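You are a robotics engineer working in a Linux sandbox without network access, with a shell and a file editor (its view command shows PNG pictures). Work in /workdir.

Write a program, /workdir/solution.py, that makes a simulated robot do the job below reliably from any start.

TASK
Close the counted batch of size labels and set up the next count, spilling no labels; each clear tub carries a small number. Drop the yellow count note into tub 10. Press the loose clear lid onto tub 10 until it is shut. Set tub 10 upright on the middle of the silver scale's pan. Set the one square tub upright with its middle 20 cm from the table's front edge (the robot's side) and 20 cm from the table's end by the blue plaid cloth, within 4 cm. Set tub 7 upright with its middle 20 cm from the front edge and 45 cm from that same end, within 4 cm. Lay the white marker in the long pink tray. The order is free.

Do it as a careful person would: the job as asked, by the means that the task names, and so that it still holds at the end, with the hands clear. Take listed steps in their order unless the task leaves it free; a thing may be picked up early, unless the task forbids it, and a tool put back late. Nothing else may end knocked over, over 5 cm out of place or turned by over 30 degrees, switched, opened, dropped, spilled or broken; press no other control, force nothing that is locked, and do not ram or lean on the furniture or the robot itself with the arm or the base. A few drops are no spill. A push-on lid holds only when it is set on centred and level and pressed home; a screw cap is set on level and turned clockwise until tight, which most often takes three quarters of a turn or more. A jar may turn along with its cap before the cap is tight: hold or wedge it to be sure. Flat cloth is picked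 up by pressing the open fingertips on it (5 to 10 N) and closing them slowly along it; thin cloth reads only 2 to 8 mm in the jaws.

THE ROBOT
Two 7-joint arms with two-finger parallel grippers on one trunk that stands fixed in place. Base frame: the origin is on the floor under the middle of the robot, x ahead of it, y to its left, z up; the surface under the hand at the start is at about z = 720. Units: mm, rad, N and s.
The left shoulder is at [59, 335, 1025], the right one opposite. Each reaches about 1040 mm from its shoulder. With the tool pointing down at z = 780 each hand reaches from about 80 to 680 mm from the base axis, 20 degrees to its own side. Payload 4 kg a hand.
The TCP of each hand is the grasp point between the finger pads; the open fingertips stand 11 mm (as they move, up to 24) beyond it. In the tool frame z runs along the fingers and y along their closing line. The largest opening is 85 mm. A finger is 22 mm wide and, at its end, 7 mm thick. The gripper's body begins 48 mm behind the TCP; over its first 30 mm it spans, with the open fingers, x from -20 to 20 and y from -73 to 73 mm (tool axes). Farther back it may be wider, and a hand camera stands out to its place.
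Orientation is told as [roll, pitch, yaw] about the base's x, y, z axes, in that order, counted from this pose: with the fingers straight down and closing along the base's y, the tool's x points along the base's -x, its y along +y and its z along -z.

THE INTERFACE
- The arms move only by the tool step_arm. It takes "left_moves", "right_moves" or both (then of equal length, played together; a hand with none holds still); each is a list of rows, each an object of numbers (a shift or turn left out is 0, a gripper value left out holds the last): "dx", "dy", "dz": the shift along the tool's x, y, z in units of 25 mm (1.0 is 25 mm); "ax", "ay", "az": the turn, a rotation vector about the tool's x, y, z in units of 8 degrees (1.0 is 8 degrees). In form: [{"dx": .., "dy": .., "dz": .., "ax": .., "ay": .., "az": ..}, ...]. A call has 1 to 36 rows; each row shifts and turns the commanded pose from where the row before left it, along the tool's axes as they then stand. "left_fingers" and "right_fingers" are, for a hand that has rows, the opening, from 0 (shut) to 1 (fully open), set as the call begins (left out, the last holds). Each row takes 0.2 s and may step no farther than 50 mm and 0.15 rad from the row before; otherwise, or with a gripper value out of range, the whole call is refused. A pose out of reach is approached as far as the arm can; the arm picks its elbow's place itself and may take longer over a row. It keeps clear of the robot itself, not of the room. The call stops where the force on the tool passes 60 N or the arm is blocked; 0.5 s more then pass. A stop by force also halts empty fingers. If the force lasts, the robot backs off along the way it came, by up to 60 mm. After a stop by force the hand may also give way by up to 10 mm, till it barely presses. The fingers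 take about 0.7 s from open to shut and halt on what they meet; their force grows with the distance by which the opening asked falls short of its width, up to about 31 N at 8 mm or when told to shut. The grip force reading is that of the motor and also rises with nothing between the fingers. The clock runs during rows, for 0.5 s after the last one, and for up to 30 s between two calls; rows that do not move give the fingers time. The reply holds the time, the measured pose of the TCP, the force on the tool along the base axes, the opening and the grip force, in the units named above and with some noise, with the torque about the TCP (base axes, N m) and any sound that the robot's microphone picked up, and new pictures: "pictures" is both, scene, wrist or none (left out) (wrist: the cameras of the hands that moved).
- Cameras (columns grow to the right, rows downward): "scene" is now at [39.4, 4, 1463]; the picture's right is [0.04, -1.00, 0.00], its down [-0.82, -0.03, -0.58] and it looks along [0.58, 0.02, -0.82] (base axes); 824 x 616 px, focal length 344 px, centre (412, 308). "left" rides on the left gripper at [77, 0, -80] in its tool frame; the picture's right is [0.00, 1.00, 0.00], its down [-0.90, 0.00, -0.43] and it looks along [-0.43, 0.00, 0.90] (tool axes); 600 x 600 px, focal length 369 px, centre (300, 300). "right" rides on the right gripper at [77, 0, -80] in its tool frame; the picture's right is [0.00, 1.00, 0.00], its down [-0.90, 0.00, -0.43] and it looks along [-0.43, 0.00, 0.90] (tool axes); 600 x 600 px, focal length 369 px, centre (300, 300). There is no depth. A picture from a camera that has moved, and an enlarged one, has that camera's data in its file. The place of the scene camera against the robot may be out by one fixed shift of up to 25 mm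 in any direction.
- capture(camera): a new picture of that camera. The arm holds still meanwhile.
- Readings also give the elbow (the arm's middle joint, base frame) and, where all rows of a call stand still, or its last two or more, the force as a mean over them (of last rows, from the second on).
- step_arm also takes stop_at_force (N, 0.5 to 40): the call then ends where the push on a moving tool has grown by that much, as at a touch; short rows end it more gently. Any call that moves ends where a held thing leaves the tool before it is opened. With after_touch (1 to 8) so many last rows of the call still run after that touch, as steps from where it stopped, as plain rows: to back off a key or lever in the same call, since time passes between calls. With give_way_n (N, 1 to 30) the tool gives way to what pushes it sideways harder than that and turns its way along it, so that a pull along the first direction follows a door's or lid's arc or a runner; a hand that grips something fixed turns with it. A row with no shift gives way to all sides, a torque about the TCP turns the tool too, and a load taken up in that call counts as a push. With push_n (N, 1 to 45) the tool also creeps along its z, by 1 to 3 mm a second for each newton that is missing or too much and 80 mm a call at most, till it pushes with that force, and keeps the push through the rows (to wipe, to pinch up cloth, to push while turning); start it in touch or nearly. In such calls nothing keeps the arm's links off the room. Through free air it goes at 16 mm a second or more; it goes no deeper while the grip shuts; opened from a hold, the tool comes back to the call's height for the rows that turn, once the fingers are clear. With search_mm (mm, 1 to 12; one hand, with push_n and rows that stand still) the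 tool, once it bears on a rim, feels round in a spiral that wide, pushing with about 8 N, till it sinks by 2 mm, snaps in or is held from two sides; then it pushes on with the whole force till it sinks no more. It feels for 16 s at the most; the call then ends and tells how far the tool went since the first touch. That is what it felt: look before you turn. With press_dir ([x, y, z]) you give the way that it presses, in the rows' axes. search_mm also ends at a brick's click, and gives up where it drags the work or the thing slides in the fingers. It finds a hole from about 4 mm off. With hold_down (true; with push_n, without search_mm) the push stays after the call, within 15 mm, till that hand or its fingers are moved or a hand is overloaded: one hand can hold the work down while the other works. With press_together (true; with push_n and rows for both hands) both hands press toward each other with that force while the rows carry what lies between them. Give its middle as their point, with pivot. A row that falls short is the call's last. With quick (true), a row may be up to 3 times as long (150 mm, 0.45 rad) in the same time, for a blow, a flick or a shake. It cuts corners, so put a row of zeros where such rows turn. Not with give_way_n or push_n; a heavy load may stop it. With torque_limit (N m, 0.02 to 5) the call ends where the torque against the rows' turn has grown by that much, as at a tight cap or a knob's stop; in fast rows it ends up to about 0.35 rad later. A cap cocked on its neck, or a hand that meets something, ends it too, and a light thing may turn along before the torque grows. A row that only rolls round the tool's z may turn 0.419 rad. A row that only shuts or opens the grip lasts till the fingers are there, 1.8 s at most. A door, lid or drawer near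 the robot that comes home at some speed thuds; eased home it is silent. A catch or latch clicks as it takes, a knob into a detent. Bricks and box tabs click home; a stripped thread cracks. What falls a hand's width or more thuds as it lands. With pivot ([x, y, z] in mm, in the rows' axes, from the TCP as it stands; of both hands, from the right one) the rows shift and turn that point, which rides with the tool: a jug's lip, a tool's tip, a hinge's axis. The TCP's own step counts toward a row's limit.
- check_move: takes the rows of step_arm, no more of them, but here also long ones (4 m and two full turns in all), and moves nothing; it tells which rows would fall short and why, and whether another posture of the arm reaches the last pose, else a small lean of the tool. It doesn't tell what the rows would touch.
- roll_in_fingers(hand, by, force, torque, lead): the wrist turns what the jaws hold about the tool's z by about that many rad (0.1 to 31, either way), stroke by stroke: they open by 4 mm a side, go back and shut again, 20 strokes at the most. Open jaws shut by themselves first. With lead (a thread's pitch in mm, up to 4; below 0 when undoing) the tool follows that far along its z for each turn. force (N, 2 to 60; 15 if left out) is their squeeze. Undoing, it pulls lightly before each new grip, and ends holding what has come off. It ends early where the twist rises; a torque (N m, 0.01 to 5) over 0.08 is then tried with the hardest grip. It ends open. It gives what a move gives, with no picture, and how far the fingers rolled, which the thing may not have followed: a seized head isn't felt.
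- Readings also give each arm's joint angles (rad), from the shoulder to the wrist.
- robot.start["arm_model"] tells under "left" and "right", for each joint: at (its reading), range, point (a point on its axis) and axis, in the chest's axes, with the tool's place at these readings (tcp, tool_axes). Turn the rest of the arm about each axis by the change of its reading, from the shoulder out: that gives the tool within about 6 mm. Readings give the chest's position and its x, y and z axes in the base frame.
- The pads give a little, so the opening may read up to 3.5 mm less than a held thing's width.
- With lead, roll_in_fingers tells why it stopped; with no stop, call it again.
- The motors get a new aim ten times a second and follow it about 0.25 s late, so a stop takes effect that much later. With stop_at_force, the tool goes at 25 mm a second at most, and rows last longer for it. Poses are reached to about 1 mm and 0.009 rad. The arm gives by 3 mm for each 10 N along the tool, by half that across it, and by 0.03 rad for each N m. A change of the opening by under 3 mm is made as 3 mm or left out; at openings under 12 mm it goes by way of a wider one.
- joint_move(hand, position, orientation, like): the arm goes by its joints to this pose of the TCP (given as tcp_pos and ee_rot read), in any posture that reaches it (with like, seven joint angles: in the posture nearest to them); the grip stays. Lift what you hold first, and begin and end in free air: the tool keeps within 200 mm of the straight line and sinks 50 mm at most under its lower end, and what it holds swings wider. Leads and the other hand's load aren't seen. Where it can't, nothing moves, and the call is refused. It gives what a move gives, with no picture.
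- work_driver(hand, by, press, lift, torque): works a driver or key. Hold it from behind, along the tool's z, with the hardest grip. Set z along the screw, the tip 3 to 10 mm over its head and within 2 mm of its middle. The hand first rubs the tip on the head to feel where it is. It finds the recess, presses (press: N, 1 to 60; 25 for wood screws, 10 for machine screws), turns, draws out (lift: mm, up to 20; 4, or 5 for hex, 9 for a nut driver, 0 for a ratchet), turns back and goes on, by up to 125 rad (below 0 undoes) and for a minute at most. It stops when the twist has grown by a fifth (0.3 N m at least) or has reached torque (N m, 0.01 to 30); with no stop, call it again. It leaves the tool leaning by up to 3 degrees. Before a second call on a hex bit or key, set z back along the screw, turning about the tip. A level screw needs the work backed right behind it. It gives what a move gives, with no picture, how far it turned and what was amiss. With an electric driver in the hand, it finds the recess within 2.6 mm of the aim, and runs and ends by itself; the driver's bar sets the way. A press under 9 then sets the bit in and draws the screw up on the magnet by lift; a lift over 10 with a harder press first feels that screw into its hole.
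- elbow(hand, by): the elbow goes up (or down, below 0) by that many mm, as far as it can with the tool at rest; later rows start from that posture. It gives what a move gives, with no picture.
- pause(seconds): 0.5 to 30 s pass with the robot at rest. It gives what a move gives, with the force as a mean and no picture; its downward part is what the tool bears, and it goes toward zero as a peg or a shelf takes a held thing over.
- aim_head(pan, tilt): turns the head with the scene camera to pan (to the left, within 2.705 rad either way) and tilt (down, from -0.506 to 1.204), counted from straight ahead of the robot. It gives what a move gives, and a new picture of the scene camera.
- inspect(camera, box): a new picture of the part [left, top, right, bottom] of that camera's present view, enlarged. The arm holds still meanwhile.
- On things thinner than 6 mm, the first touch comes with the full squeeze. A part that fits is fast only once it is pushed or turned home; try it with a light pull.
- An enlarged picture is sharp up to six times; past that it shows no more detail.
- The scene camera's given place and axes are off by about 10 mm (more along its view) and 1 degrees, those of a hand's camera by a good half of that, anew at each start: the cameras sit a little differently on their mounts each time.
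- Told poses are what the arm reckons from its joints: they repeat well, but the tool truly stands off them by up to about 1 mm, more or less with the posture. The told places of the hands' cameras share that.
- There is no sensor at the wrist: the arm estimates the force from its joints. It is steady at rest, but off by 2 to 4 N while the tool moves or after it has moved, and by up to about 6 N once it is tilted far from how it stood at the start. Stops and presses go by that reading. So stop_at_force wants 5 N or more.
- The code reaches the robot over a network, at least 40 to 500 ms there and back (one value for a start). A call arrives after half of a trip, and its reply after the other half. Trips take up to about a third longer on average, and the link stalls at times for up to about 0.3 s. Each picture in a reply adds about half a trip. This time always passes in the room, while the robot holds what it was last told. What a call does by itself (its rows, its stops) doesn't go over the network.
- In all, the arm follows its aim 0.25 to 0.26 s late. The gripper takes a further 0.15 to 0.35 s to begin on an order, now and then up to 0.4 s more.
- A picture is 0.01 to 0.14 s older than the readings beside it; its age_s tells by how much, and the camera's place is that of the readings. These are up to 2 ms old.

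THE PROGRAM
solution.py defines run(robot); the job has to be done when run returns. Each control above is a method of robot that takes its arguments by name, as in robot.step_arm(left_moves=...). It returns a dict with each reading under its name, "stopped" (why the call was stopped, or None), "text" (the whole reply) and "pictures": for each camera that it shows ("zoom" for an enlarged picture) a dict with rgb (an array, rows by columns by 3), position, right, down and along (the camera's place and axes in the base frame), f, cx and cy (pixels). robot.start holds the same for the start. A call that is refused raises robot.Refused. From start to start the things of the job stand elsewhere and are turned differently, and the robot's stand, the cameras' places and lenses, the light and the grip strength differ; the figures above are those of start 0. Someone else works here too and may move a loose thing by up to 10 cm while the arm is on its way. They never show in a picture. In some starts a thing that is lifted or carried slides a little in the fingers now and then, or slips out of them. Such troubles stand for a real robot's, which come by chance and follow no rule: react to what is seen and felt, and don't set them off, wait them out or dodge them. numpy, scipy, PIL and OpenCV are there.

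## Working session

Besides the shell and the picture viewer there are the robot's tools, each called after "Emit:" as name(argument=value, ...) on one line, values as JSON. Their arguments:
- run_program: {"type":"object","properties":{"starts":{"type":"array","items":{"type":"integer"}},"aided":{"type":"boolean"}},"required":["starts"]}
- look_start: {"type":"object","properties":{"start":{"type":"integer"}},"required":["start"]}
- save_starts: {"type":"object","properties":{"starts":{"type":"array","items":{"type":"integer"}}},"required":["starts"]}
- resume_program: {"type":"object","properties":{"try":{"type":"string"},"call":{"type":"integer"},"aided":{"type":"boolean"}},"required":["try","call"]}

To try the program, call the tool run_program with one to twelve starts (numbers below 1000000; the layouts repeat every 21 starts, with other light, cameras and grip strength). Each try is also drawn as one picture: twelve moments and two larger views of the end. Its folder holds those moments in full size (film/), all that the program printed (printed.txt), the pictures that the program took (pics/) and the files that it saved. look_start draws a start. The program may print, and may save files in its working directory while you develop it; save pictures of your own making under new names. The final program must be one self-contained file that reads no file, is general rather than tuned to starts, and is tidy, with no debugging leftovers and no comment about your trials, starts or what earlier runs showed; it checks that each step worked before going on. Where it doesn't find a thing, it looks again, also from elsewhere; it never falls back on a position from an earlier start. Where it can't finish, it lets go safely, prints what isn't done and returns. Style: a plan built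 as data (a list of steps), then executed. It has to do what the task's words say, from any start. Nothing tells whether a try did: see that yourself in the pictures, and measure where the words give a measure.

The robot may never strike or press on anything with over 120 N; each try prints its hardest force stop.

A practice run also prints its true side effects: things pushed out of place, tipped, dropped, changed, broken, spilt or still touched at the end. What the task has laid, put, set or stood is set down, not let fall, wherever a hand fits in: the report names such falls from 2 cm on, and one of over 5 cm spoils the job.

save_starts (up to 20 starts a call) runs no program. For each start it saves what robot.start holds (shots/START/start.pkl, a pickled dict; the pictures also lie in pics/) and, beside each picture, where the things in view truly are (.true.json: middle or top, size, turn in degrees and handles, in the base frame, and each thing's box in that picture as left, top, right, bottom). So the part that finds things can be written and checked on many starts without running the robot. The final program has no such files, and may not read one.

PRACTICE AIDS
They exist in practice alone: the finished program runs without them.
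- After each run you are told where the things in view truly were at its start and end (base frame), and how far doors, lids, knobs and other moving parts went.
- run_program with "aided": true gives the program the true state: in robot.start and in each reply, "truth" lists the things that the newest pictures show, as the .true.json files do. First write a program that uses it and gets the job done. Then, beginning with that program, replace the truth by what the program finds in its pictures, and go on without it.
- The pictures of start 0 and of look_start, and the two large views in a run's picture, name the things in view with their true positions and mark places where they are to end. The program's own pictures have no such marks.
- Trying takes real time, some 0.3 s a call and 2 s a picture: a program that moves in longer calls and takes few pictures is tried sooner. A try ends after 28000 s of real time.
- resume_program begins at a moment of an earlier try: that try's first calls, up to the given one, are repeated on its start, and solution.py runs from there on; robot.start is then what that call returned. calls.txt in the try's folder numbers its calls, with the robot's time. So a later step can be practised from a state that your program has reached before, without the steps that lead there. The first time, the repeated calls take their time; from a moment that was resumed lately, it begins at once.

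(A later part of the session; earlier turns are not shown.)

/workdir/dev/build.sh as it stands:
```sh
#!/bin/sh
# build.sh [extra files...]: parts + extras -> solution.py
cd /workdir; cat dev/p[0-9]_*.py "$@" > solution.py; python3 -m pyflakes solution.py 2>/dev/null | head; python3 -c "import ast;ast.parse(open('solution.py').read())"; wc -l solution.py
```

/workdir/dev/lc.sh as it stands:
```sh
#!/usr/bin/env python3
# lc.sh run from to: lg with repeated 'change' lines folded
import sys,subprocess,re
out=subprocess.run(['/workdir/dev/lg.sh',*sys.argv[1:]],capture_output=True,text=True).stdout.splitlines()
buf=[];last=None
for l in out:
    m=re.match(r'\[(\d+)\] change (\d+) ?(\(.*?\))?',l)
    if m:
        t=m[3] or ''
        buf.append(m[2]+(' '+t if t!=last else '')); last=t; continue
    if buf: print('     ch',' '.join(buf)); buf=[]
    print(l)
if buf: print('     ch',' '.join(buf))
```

View /workdir/runs/087_start21018/film.png

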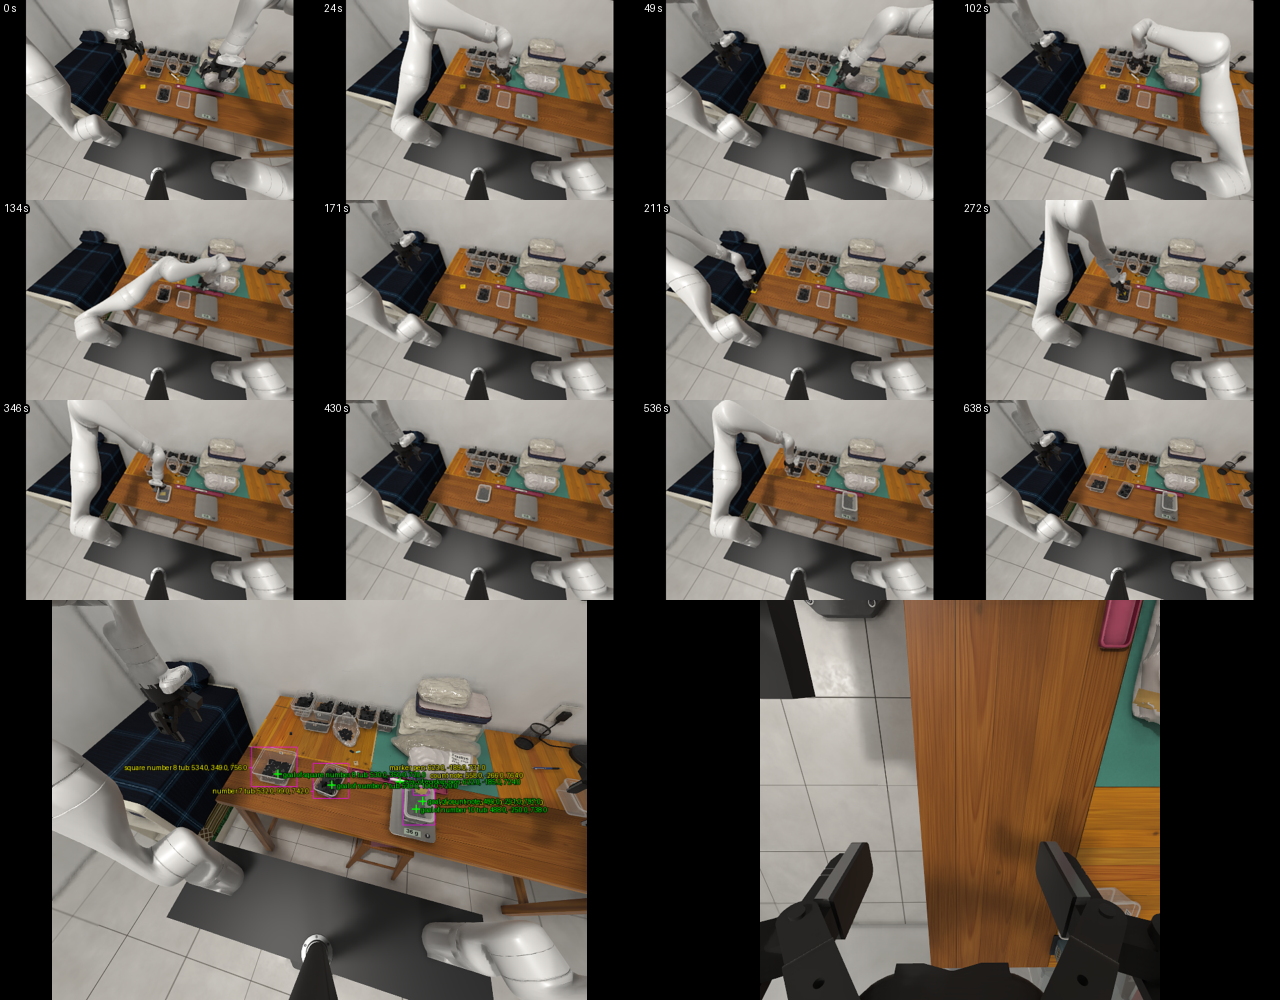

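```bash
cd /workdir && dev/lc.sh 087_start21011 222 410 | cut -c1-200; dev/lc.sh 087_start21002 225 378 | cut -c1-200
```

```text
[222] r 1 f0.18 [454.4 16 800.6] [0 0 -65] w 15.6 
[223] r 1 f0.0 [454.3 16.1 800.4] [0 0 -65] w 12.0 
[224] r 1 [454.3 16.1 800.4] [0 0 -65] w 12.0 
[225] r 6 [454.1 15.9 844.3] [0 0 -65] w 12.0 
[226] r 16 [440 -301 841.1] [0 0 -90] w 12.0 
[227] r 9 s5 [439 -300.8 818.8] [0 0 -90] w 12.0 F [0.4, -2.1, 0.6] 
[228] r 1 f0.28 [439 -300.8 818.7] [0 0 -90] w 24.0 
[229] r 1 [439 -300.8 818.7] [0 0 -90] w 24.0 
[230] r 2 s5 [439.2 -301 818] [0 0 -90] w 24.0 F [-0.2, -1.2, 2.1] TOUCH2
[231] r 1 [439.2 -301 818] [0 0 -90] w 24.0 
[232] r 1 [438.8 -300.8 819.4] [0 0 -90] w 24.0 
     ch 21  724 1114 0 26 834 55 1056 1945 1302 336 39 1801 83 199
[263] fit tub 10 with its lid [486.8 -300.9 795.5] yaw -90.4 s 0.85 v 0.44 
     ch 71 85 721 435 172 226 560 315 503 247 455 0 254 1234 0
[294] fit tub 10 with its lid [486.8 -300.9 795.5] yaw -90.3 s 0.88 v 0.42 
     ch 566 1043 194 567 320 245 774 662 222 6 482 974 0 1182 143
[325] fit tub 10 with its lid [486.8 -300.9 795.5] yaw -90.4 s 0.88 v 0.42 
     ch 504 0 1113 835 272 261 725 4 948 663 267 452 12 357 947
[356] fit tub 10 with its lid [486.8 -300.9 795.5] yaw -90.4 s 0.88 v 0.42 
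     ch 2 528 526 0 34 918 957 0 755 618 67 0 949 116 335
[387] fit tub 10 with its lid [486.8 -300.9 795.5] yaw -90.3 s 0.88 v 0.42 
     ch 285 538 0 841 0 0 321 0
[404] fit tub 10 with its lid [486.8 -300.9 795.5] yaw -90.3 s 0.85 v 0.44 
[405] r 4 [438.5 -300.9 859.7] [0 0 -90] w 24.0 
[406] r 1 f1.0 [438.5 -300.6 859.4] [0 0 -90] w 85.2 
[407] r 3 [461.4 -353.3 870.3] [0 15 -100] w 85.2 
[408] fit the scale [469.7 -300 737.5] yaw -180.0 s 0.75 v 0.97 
[409] r 2 [478.7 -352.9 928.9] [0 15 -100] w 85.2 
[410] fit tub 10 with its lid [486.7 -301.5 797.6] yaw -90.4 tilt 1.0 s 0.95 v 0.82 
[410] ===== set the square tub in its place
[225] r 1 f0.28 [437.8 -301.2 818.2] [1 0 -90] w 24.0 
[226] r 1 [437.9 -301.2 818.3] [1 0 -90] w 24.0 
[227] r 2 s5 [438.5 -301.3 817.8] [1 0 -90] w 24.0 F [0.7, 0.7, 1.2] TOUCH2
[228] r 1 [437.8 -301.2 817.9] [1 0 -90] w 24.0 
[229] r 1 [437.6 -301.2 819.1] [1 0 -90] w 24.0 
     ch 4932  10610 2092 531 1800 4942 6736 1210 3061 2721 1989 2673 3346 2294 10418
[260] fit tub 10 with its lid [486 -298.5 795.5] yaw -90.1 s 0.71 v 0.53 
     ch 7172 1687 4454 6001 13284 1636 2808 6006 2406 3885 10967 7823 5900 10837 11962
[291] fit tub 10 with its lid [486 -298.4 795.5] yaw -90.1 s 0.71 v 0.53 
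     ch 4704 2706 5579 4478 3863 8320 6974 7519 6516 4426 3814 2493 3119 3715 2026
[322] fit tub 10 with its lid [486 -298.4 795.5] yaw -90.1 s 0.71 v 0.53 
     ch 3327 9581 9667 5619 3959 1124 3606 3967 646 864 4398 5844 3067 2967 2977
[353] fit tub 10 with its lid [486 -298.5 795.5] yaw -90.2 s 0.71 v 0.53 
     ch 2431 5099 3827 3005 6667 0 0 0 0
[372] fit tub 10 with its lid [486 -298.4 795.5] yaw -90.1 s 0.71 v 0.53 
[373] r 4 [437.8 -301.4 859.1] [1 0 -90] w 24.0 
[374] r 1 f1.0 [437.8 -301.3 858.8] [1 0 -90] w 85.2 
[375] r 3 [460.3 -353.5 870.9] [0 15 -100] w 85.2 
[376] fit the scale [469.6 -299.5 737.5] yaw 179.9 s 0.81 v 0.99 
[377] r 2 [477.4 -352.9 927.8] [0 15 -100] w 85.2 
[378] fit tub 10 with its lid [485.9 -301 797.2] yaw 90.0 tilt 0.9 s 0.72 v 1.00 
[378] ===== set the square tub in its place
```

```bash
cd /workdir && cat dev/p2_vision.py
```

```text
# ---------------------------------------------------------------- pictures

def pale(r, g, b):
    return np.log(np.minimum(np.minimum(r, g), b) + 15)


def bright(r, g, b):
    return np.log((r + g + b) / 3 + 10)


def yellow(r, g, b):
    return 2.0 * (np.minimum(r, g) - b) / (np.maximum(r, g) + 15)


def pink(r, g, b):
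    return np.clip(5 * np.minimum(b - g, r - b) / (r + 25), 0, 0.7)


def green(r, g, b):
    return (g - r) / (g + r + 20)


def grey(r, g, b):
    return (np.minimum(np.minimum(r, g), b) + 3) / (np.maximum(np.maximum(r, g), b) + 3)


def wooden(r, g, b):
    return np.maximum(r - g, 12) / 60


def gripper_parts(opening):
    """Corner points, in the tool frame, of convex parts that enclose the fingers."""
    half = opening / 2
    tip = math.sqrt(57.5 ** 2 - (half - 5.5) ** 2) - 33
    finger = [(11, half, tip), (11, half + 8, tip), (11, half, tip - 38), (11, half + 17, tip - 38)]
    links = [(18, half, tip - 38), (18, half + 28, tip - 38), (20, 0, -55), (20, 70, -55)]
    return [np.array([(sx * x, sy * y, z) for x, y, z in part for sx in (-1, 1)])
            for part in (finger, links) for sy in (-1, 1)]


class View:
    """A picture with its camera's place, corrected by the mount, and the fingers left out."""

    def __init__(self, picture, mount=None, tool=None, opening=OPEN):
        self.rgb = picture["rgb"].astype(np.float32)
        self.focal = picture["f"]
        self.centre = np.array([picture["cx"], picture["cy"]]) - 0.5
        axes = np.array([picture["right"], picture["down"], picture["along"]], float).T
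        self.camera = Pose(np.array(picture["position"], float), axes)
        if mount is not None:
            self.camera = self.camera @ mount
        self.hidden = np.zeros(self.rgb.shape[:2], np.uint8)
        for part in gripper_parts(opening) if tool is not None else ():
            hull = cv2.convexHull(self.pixels(tool.apply(part)).astype(np.int32))
            cv2.fillConvexPoly(self.hidden, hull, 1)
        self.hidden = cv2.dilate(self.hidden, np.ones((9, 9), np.uint8))
        self.cues = {}

    def pixels(self, points):
        local = self.camera.inverse().apply(points)
        return self.centre + self.focal * local[..., :2] / np.maximum(local[..., 2:], 1.0)

    def rays(self, pixels):
        """Unit directions in the camera's frame."""
        rays = np.c_[(pixels - self.centre) / self.focal, np.ones(len(pixels))]
        return rays / np.linalg.norm(rays, axis=1, keepdims=True)

    def sample(self, cue, points):
        """The cue at a table of points; NaN where they are not in sight."""
        if cue not in self.cues:
            self.cues[cue] = np.where(self.hidden, np.nan, cue(*cv2.split(self.rgb)))
        pixels = np.clip(self.pixels(points), -9, 9999).astype(np.float32)
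        return cv2.remap(self.cues[cue].astype(np.float32), pixels, None, cv2.INTER_LINEAR,
                         borderValue=float("nan"))

    def differs_from(self, other):
        """Whether more than a speck has changed against another picture from the same place."""
        change = cv2.blur(bright(*cv2.split(self.rgb)) - bright(*cv2.split(other.rgb)), (3, 3))
        return np.sum(abs(change - np.median(change)) > 0.45) > 450

    def grain(self, points):
        """Millimetres to a pixel at these points."""
        return np.linalg.norm(points - self.camera.p, axis=-1) / self.focal


def grid(xs, ys, z=0.0):
    return np.stack(np.broadcast_arrays(xs[:, None], ys[None, :], z), axis=-1)


def patch(views, cue, pose, xs, ys):
    """The median of a cue over a patch of a thing; NaN if it is not in sight."""
    points = pose.apply(grid(np.linspace(*xs, 9), np.linspace(*ys, 7)))
    values = np.concatenate([view.sample(cue, points).ravel() for view in views])
    values = values[np.isfinite(values)]
    return float(np.median(values)) if len(values) > 10 else math.nan


def landmarks(view):
    """Small marks in the table's wood: their rough places, the rays to them, and their looks."""
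    cell = 0.8
    table = grid(*(WORK_MIDDLE[k] + np.arange(-WORK_REACH[k], WORK_REACH[k], 10) for k in (0, 1)),
                 TABLE_Z)
    shown = table[(np.nan_to_num(view.sample(wooden, table)) > 0.4) & (view.grain(table) < 1.5)]
    marks = ()
    if len(shown) > 50:
        points = grid(*(np.arange(shown[:, k].min(), shown[:, k].max() + 10, cell) for k in (0, 1)),
                      TABLE_Z)
        wood = cv2.blur(np.nan_to_num(view.sample(wooden, points)), (5, 5)) > 0.4
        wood = cv2.erode(wood.astype(np.uint8), np.ones((15, 15), np.uint8))
        plan = np.nan_to_num(view.sample(bright, points), nan=4.5)
        plan = np.clip(128 + 300 * (plan - cv2.GaussianBlur(plan, (0, 0), 10)), 0, 255)
        sift = cv2.SIFT_create(3000, 3, 0.01, 12, 1.6, True)
        marks, looks = sift.detectAndCompute(plan.astype(np.uint8), wood)
    if not marks:
        return np.zeros((0, 3)), np.zeros((0, 3)), np.zeros((0, 128), np.float32)
    places = points[0, 0] + cell * np.array([(mark.pt[1], mark.pt[0], 0) for mark in marks])
    return places, view.rays(view.pixels(places)), looks


def shared_marks(marks_a, marks_b):
    """The rays, from each of two views, to the marks that both show."""
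    (places_a, rays_a, looks_a), (places_b, rays_b, looks_b) = marks_a, marks_b
    near = (cdist(places_a, places_b) < 70).astype(np.uint8)
    rivals = cv2.BFMatcher().knnMatch(looks_a, looks_b, k=2, mask=near) if near.any() else []
    best = [two[0] for two in rivals if len(two) == 2 and two[0].distance < 0.8 * two[1].distance]
    return rays_a[[pair.queryIdx for pair in best]], rays_b[[pair.trainIdx for pair in best]]


def crossing(camera_a, rays_a, camera_b, rays_b):
    """For pairs of rays: how far they pass each other, how high, and the sine of their angle."""
    a, b = rays_a @ camera_a.R.T, rays_b @ camera_b.R.T
    across, base = np.cross(a, b), camera_b.p - camera_a.p
    sine = np.linalg.norm(across, axis=1) + 1e-9
    along = np.sum(np.cross(base, b) * across, axis=1) / sine ** 2
    return across @ base / sine, camera_a.p[2] + along * a[:, 2] - TABLE_Z, sine


def find_mounts(views, owners):
    """How each hand camera (owner 0 or 1) sits against its told place, from shared marks."""
    marks = [landmarks(view) for view in views]
    pairs = []
    for a, b in combinations(range(len(views)), 2):
        rays_a, rays_b = shared_marks(marks[a], marks[b])
        miss, height, sine = crossing(views[a].camera, rays_a, views[b].camera, rays_b)
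        likely = (abs(miss) < 35) & (abs(height - 20) * sine < 45) & (sine > 0.08)
        pairs.append((a, rays_a[likely], b, rays_b[likely]))

    def mounts(x):
        return [Pose(own[:3], cv2.Rodrigues(np.radians(own[3:]))[0]) for own in x.reshape(2, 6)]

    def errors(x):
        both = mounts(x)
        cameras = [view.camera @ both[owner] for view, owner in zip(views, owners)]
        met = [crossing(cameras[a], rays_a, cameras[b], rays_b) for a, rays_a, b, rays_b in pairs]
        return np.concatenate([miss for miss, _, _ in met] + [h * s for _, h, s in met])

    x, limit = np.zeros(12), np.array([30.0, 30.0, 35.0, 3.0, 3.0, 3.0] * 2)
    for scale in (6, 2, 0.7):
        x = least_squares(errors, x, loss="cauchy", f_scale=scale, bounds=(-limit, limit),
                          x_scale=limit).x
    agree = np.all(abs(errors(x).reshape(2, -1)) < 1.2, axis=0)
    seen_by = np.array([(owners[a], owners[b]) for a, rays, b, _ in pairs for _ in rays])
    if min(np.sum(np.any(seen_by[agree] == owner, axis=1)) for owner in range(2)) < 40:
        raise Trouble("the hand cameras' pictures do not agree with each other")
    return mounts(x)


# ---------------------------------------------------------------- finding outlines

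@dataclass(frozen=True)
class Shape:
    """A thing as its outline from above: a rounded rectangle, long along its own x."""
    name: str
    length: float
    width: float
    corner: float
    height: float           # of the outline over what the thing stands on
    cue: object             # what is higher inside the outline than outside
    band: float = 0.0       # the width of the rim, if only that shows
    number: str = ""
    sure: float = 0.68      # the share of the outline that has to show
    in_sight: float = 0.75  # the share of it that a close look has in sight, glare aside
    blur: float = 0.7       # how far off the outline its edge may show, besides a pixel
    beyond: tuple = (0.0, 2.0)      # how far the body stands past the outline's ends, and over it

    def outline(self):
        """Points along the outline and their outward normals."""
        points, normals = [], []
        for side in range(4):
            out, along = heading(90 * side), heading(90 * side + 90)
            size = np.array([self.length, self.width])[[side % 2, 1 - side % 2]]
            deep, wide = size / 2 - self.corner
            count = max(2, min(20, round(wide / 2.5)))
            for part in (np.arange(count) + 0.5) / count * 2 - 1:
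                points.append((deep + self.corner) * out + part * wide * along)
                normals.append(out)
            for angle in (22.5, 45, 67.5) if self.corner > 10 else ():
                normals.append(heading(90 * side + angle))
                points.append(deep * out + wide * along + self.corner * normals[-1])
        return np.array(points), np.array(normals)

    def distance(self, pose, points):
        """How far points lie outside the thing's body."""
        local = pose.inverse().apply(points)
        core = np.array([self.length / 2 + self.beyond[0], self.width / 2]) - self.corner
        beside = np.linalg.norm(np.maximum(abs(local[..., :2]) - core, 0), axis=-1) - self.corner
        return np.maximum(beside, local[..., 2] - self.beyond[1])

    def underside(self):
        body = replace(self, length=self.length + 2 * self.beyond[0])
        return body.outline()[0] - self.height * Z


def contrast(shape, sample):
    """How strongly the outline shows, from 0 to 1; sample(mm) gives the cue that far outside it."""
    inside = sample(-(shape.band / 2 or 3.5))
    step = inside - sample(3.0)
    if shape.band:
        step = np.minimum(step, inside - sample(-shape.band - 2.0) + 0.1)
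    return np.tanh(np.maximum(step, -0.05) / 0.4)


def search(shape, views, middle, reach, yaws=(-90, 90), count=4):
    """The likeliest level places of the outline within reach (x, y) of the middle."""
    cell, bins = 2.0, 24
    points, normals = shape.outline()
    radius = np.linalg.norm(points, axis=1).max()
    border = int(radius / cell) + 2
    inner = (np.broadcast_to(reach, 2) / cell).astype(int)
    places = grid(*(middle[k] + cell * np.arange(-inner[k] - border, inner[k] + border + 1)
                    for k in range(2)), middle[2])
    shows = np.zeros((bins,) + places.shape[:2], np.float32)
    weights = np.zeros_like(shows)
    for view in views:
        plan = view.sample(shape.cue, places)
        weight = (view.grain(places) ** -3).astype(np.float32)
        for k in range(bins):
            out = heading(k * 360 / bins) / cell
            value = contrast(shape, lambda mm: cv2.warpAffine(
                plan, np.array([[1, 0, -mm * out[1]], [0, 1, -mm * out[0]]]), plan.shape[::-1]))
            shows[k] += weight * np.nan_to_num(value)
            weights[k] += weight * np.isfinite(value)
    shows = np.where(weights > 0, shows / (weights + 1e-9), np.float32(0.15))
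    best = np.full(2 * inner + 1, -1.0, np.float32)
    best_yaw = np.zeros_like(best)
    for yaw in np.arange(*yaws, min(8.0, math.degrees(4.0 / radius))):
        total = np.zeros_like(best)
        corners = np.rint(points @ turn(Z, yaw).T / cell).astype(int) + border
        for (i, j, _), normal in zip(corners, normals):
            k = round((bearing(normal) + yaw) * bins / 360) % bins
            total += shows[k, i:i + best.shape[0], j:j + best.shape[1]]
        best_yaw[total > best] = yaw
        best = np.maximum(best, total)
    found = []
    for _ in range(count):
        i, j = np.unravel_index(best.argmax(), best.shape)
        if best[i, j] > 0:
            found.append(level(places[i + border, j + border], best_yaw[i, j]))
        best[max(i - 12, 0):i + 13, max(j - 12, 0):j + 13] = 0
    return found


FLAT, LOOSE = [0, 1, 5], [0, 1, 2, 3, 4, 5]     # the shifts and turns that a fit may change


def edge_offsets(shape, view, pose, slack):
    """For each point of the outline: how far outside it the edge shows, and how clearly."""
    points, normals = shape.outline()
    span = max(1, round(view.grain(pose.p) / 0.2))
    offsets = 0.2 * np.arange(-round(slack / 0.2) - 2 * span, round(slack / 0.2) + 2 * span + 1)
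    across = points[:, None] + offsets[:, None] * normals[:, None]
    along = np.cross(Z, normals)[:, None]
    profile = np.mean([view.sample(shape.cue, pose.apply(across + mm * along))
                       for mm in (-1.5, 0, 1.5)], axis=0)
    out_of_sight = np.isnan(profile).any(axis=1)
    profile = cv2.blur(np.nan_to_num(profile), (span | 1, 1))
    profile[out_of_sight] = np.nan
    steps = (profile[:, :-2 * span] - profile[:, 2 * span:])[:, span:-span]
    offsets = offsets[2 * span:-2 * span]
    picks = np.nan_to_num(steps * (1 - 0.3 * (offsets / slack) ** 2)).argmax(axis=1)
    return offsets[picks], steps[np.arange(len(picks)), picks]


def fit(shape, views, pose, free=FLAT, slacks=(4.0, 2.5, 1.6, 1.6)):
    """The pose drawn onto the edges in the pictures."""
    points, normals = shape.outline()
    for slack in slacks:
        rows, offsets, weights = [], [], []
        for view in views:
            offset, step = edge_offsets(shape, view, pose, slack)
            ray = points - pose.inverse().apply(view.camera.p)
            sense = normals - np.outer(np.sum(normals * ray, axis=1) / ray[:, 2], Z)
            rows.append(np.c_[sense, np.cross(points, sense) / 100][:, free])
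            offsets.append(offset)
            weights.append(np.clip(np.nan_to_num(step) / 0.25, 0, 1) / view.grain(pose.p) ** 2)
        rows, offsets, weights = (np.concatenate(part) for part in (rows, offsets, weights))
        change, trust = np.zeros(6), weights
        for _ in range(8):
            normal = (rows.T * trust) @ rows + 0.05 * np.eye(len(free))
            change[free] = np.linalg.solve(normal, (rows.T * trust) @ offsets)
            trust = weights / (1 + ((rows @ change[free] - offsets) / (0.3 * slack)) ** 2) ** 2
        pose = pose @ Pose(change[:3], cv2.Rodrigues(change[3:] / 100)[0])
    return pose


def support(shape, views, pose):
    """The share of the outline in sight that has its edge in place, and the share in sight.

    An edge that is lost in glare counts as out of sight."""
    points, normals = shape.outline()
    hits, weights = [], []
    for view in views:
        offset, step = edge_offsets(shape, view, pose, shape.blur + 2.3)
        grain = view.grain(pose.p)
        hits.append((abs(offset) < shape.blur + grain) & (np.nan_to_num(step) > 0.07))
        glare = view.sample(pale, pose.apply([points + 3 * normals]))[0] > pale(235, 235, 235)
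        weights.append((np.isfinite(step) & (hits[-1] | ~glare)) / grain ** 3)
    hits, weights = np.array(hits), np.array(weights)
    seen = weights.sum(axis=0) > 0
    if not seen.any():
        return 0.0, 0.0
    shares = (hits * weights).sum(axis=0)[seen] / weights.sum(axis=0)[seen]
    return float(shares.mean()), float(seen.mean())


NOTE = Shape("the note", 46, 45.5, 0, 1, yellow, sure=0.55, blur=1.2)
LID = Shape("the lid", 161.5, 109.7, 22, 4, pale, band=10)
TUB_10 = Shape("tub 10", 158.6, 106.8, 20.5, 56.5, pale, band=4.5, number="10")
TUB_7 = Shape("tub 7", 158.4, 105.3, 20.5, 42.4, pale, band=4.5, number="7")
SQUARE_TUB = Shape("the square tub", 158.7, 158.7, 20.5, 71.2, pale, band=4.5, sure=0.64, blur=1.3)
SHUT_TUB = replace(LID, name="tub 10 with its lid", height=58, sure=0.5, in_sight=0.5)
SCALE = Shape("the scale", 219.5, 169, 20, 17.5, grey, sure=0.6, blur=2.0)
TRAY = Shape("the tray", 420, 43, 7, 7.5, pink, beyond=(0, 3.5))
MARKER = Shape("the marker", 107, 14.4, 0, 7, pale, beyond=(30, 7))
LID_ON_TUB = 59.0           # the height of the loose lid's outline over the table
MARKER_IN_TRAY = 11.0
NOTE_YELLOW = 0.9
HALF_TURN = level((0, 0, 0), 180)


class TableCorner(Shape):
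    """The front edge and one end of the table; x runs back along the end, width along the front."""

    def outline(self):
        front = [(0, part * self.width, 0) for part in np.linspace(0.04, 1, 40)]
        end = [(part * self.length, 0, 0) for part in np.linspace(0.04, 1, 40)]
        return np.array(front + end), np.array([-X] * 40 + [-np.sign(self.width) * Y] * 40)


def cloth_side(views):
    """+1 if the blue cloth lies to the robot's left, -1 if to its right."""
    votes = 0
    for view in views:
        r, g, b = cv2.split(cv2.blur(view.rgb, (9, 9)))
        rows, columns = np.nonzero((b > 1.3 * r + 3) & (b > g) & (view.hidden == 0))
        rays = view.rays(np.c_[columns, rows]) @ view.camera.R.T
        votes += np.sign(view.camera.p[1] + 400 * rays[:, 1]).sum()
    return 1 if votes >= 0 else -1


def has_wide_rim(views, pose):
    """Whether an even band runs inside the outline, as on the lid and not on an open tub."""
    points, normals = LID.outline()
    across = pose.apply(points[:, None] - np.linspace(2, 9.5, 11)[:, None] * normals[:, None])
    spread = np.concatenate([np.ptp(view.sample(pale, across), axis=1) for view in views])
    return np.sum(spread < 0.28) > np.sum(spread >= 0.28)


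def has_whole_rim(shape, views, pose):
    """Whether the rim is pale all the way round, not pieced together from other things' rims."""
    points, normals = shape.outline()
    across = pose.apply(points[:, None] - np.array([0.5, 2, 3.5])[:, None] * normals[:, None])
    balance = 0.0
    for view in views:
        rim = view.sample(pale, across).max(axis=1)
        rim = rim[np.isfinite(rim)]
        if len(rim):
            balance += np.sum((rim > np.percentile(rim, 75) - 0.35) - 0.9) / view.grain(pose.p) ** 3
    return balance > 0


def vetted(shape, views, pose):
    """The pose with its x toward the thing's telling end; None if its marks are not there."""
    ends = [pose, pose @ HALF_TURN]
    if shape is SCALE:
        display = [patch(views, green, end, (72, 100), (-25, 25)) for end in ends]
        return ends[int(display[1] > display[0])] if np.isfinite(display).all() else None
    if shape is MARKER:
        caps = np.array([patch(views, bright, end, (57, 70), (-3, 3)) for end in ends])
        darker = np.nan_to_num(patch(views, pale, pose, (-25, 25), (-3, 3)) - caps)
        return ends[darker.argmax()] if darker.max() > 0.9 else None
    if shape is NOTE:
        return pose if patch(views, yellow, pose, (-15, 15), (-15, 15)) > NOTE_YELLOW else None
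    if shape in (LID, SHUT_TUB):
        return pose if has_wide_rim(views, pose) else None
    if shape in (SQUARE_TUB, TUB_7):
        return pose if has_whole_rim(shape, views, pose) else None
    return pose


def sticker(shape, end):
    """The sticker's frame on the tub's end wall: x to the right and y down, seen from outside."""
    wall = turn(Y, 12) @ np.array([Y, -Z, -X]).T
    return end @ Pose(np.array([shape.length / 2 - 8, 0, -20]), wall)


def read_number(view, frame):
    """The number from 1 to 10 that shows on a sticker, or None."""
    cell = 0.4
    points = grid(np.arange(-18, 18, cell), np.arange(-16, 16, cell)).transpose(1, 0, 2)
    picture = view.sample(bright, frame.apply(points))
    picture = cv2.GaussianBlur(np.exp(np.nan_to_num(picture)), (0, 0), 0.7)
    scores = {}
    for number in map(str, range(1, 11)):
        ink = np.zeros((120, 200), np.uint8)
        cv2.putText(ink, number, (20, 100), cv2.FONT_HERSHEY_SIMPLEX, 3.5, 255, 15)
        left, top, width, height = cv2.boundingRect(ink)
        ink = ink[top:top + height, left:left + width]
        scores[number] = -1.0
        for tall, narrow in product((7, 8, 9, 10, 11), (0.6, 0.75, 0.9)):
            size = round(tall * narrow * width / height / cell), round(tall / cell)
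            paper = 255 - np.pad(cv2.resize(ink, size, interpolation=cv2.INTER_AREA), 4)
            paper = cv2.GaussianBlur(paper.astype(np.float32), (0, 0), 1.0)
            match = cv2.matchTemplate(picture, paper, cv2.TM_CCOEFF_NORMED)
            scores[number] = max(scores[number], float(match.max()))
    best = max(scores, key=scores.get)
    return best if scores[best] > 0.65 else None
```

```bash
cd /workdir && dev/build.sh && cp solution.py dev/final_v2.py && grep -n "open(\|pickle\|truth" solution.py
```

```text
1607 solution.py
```

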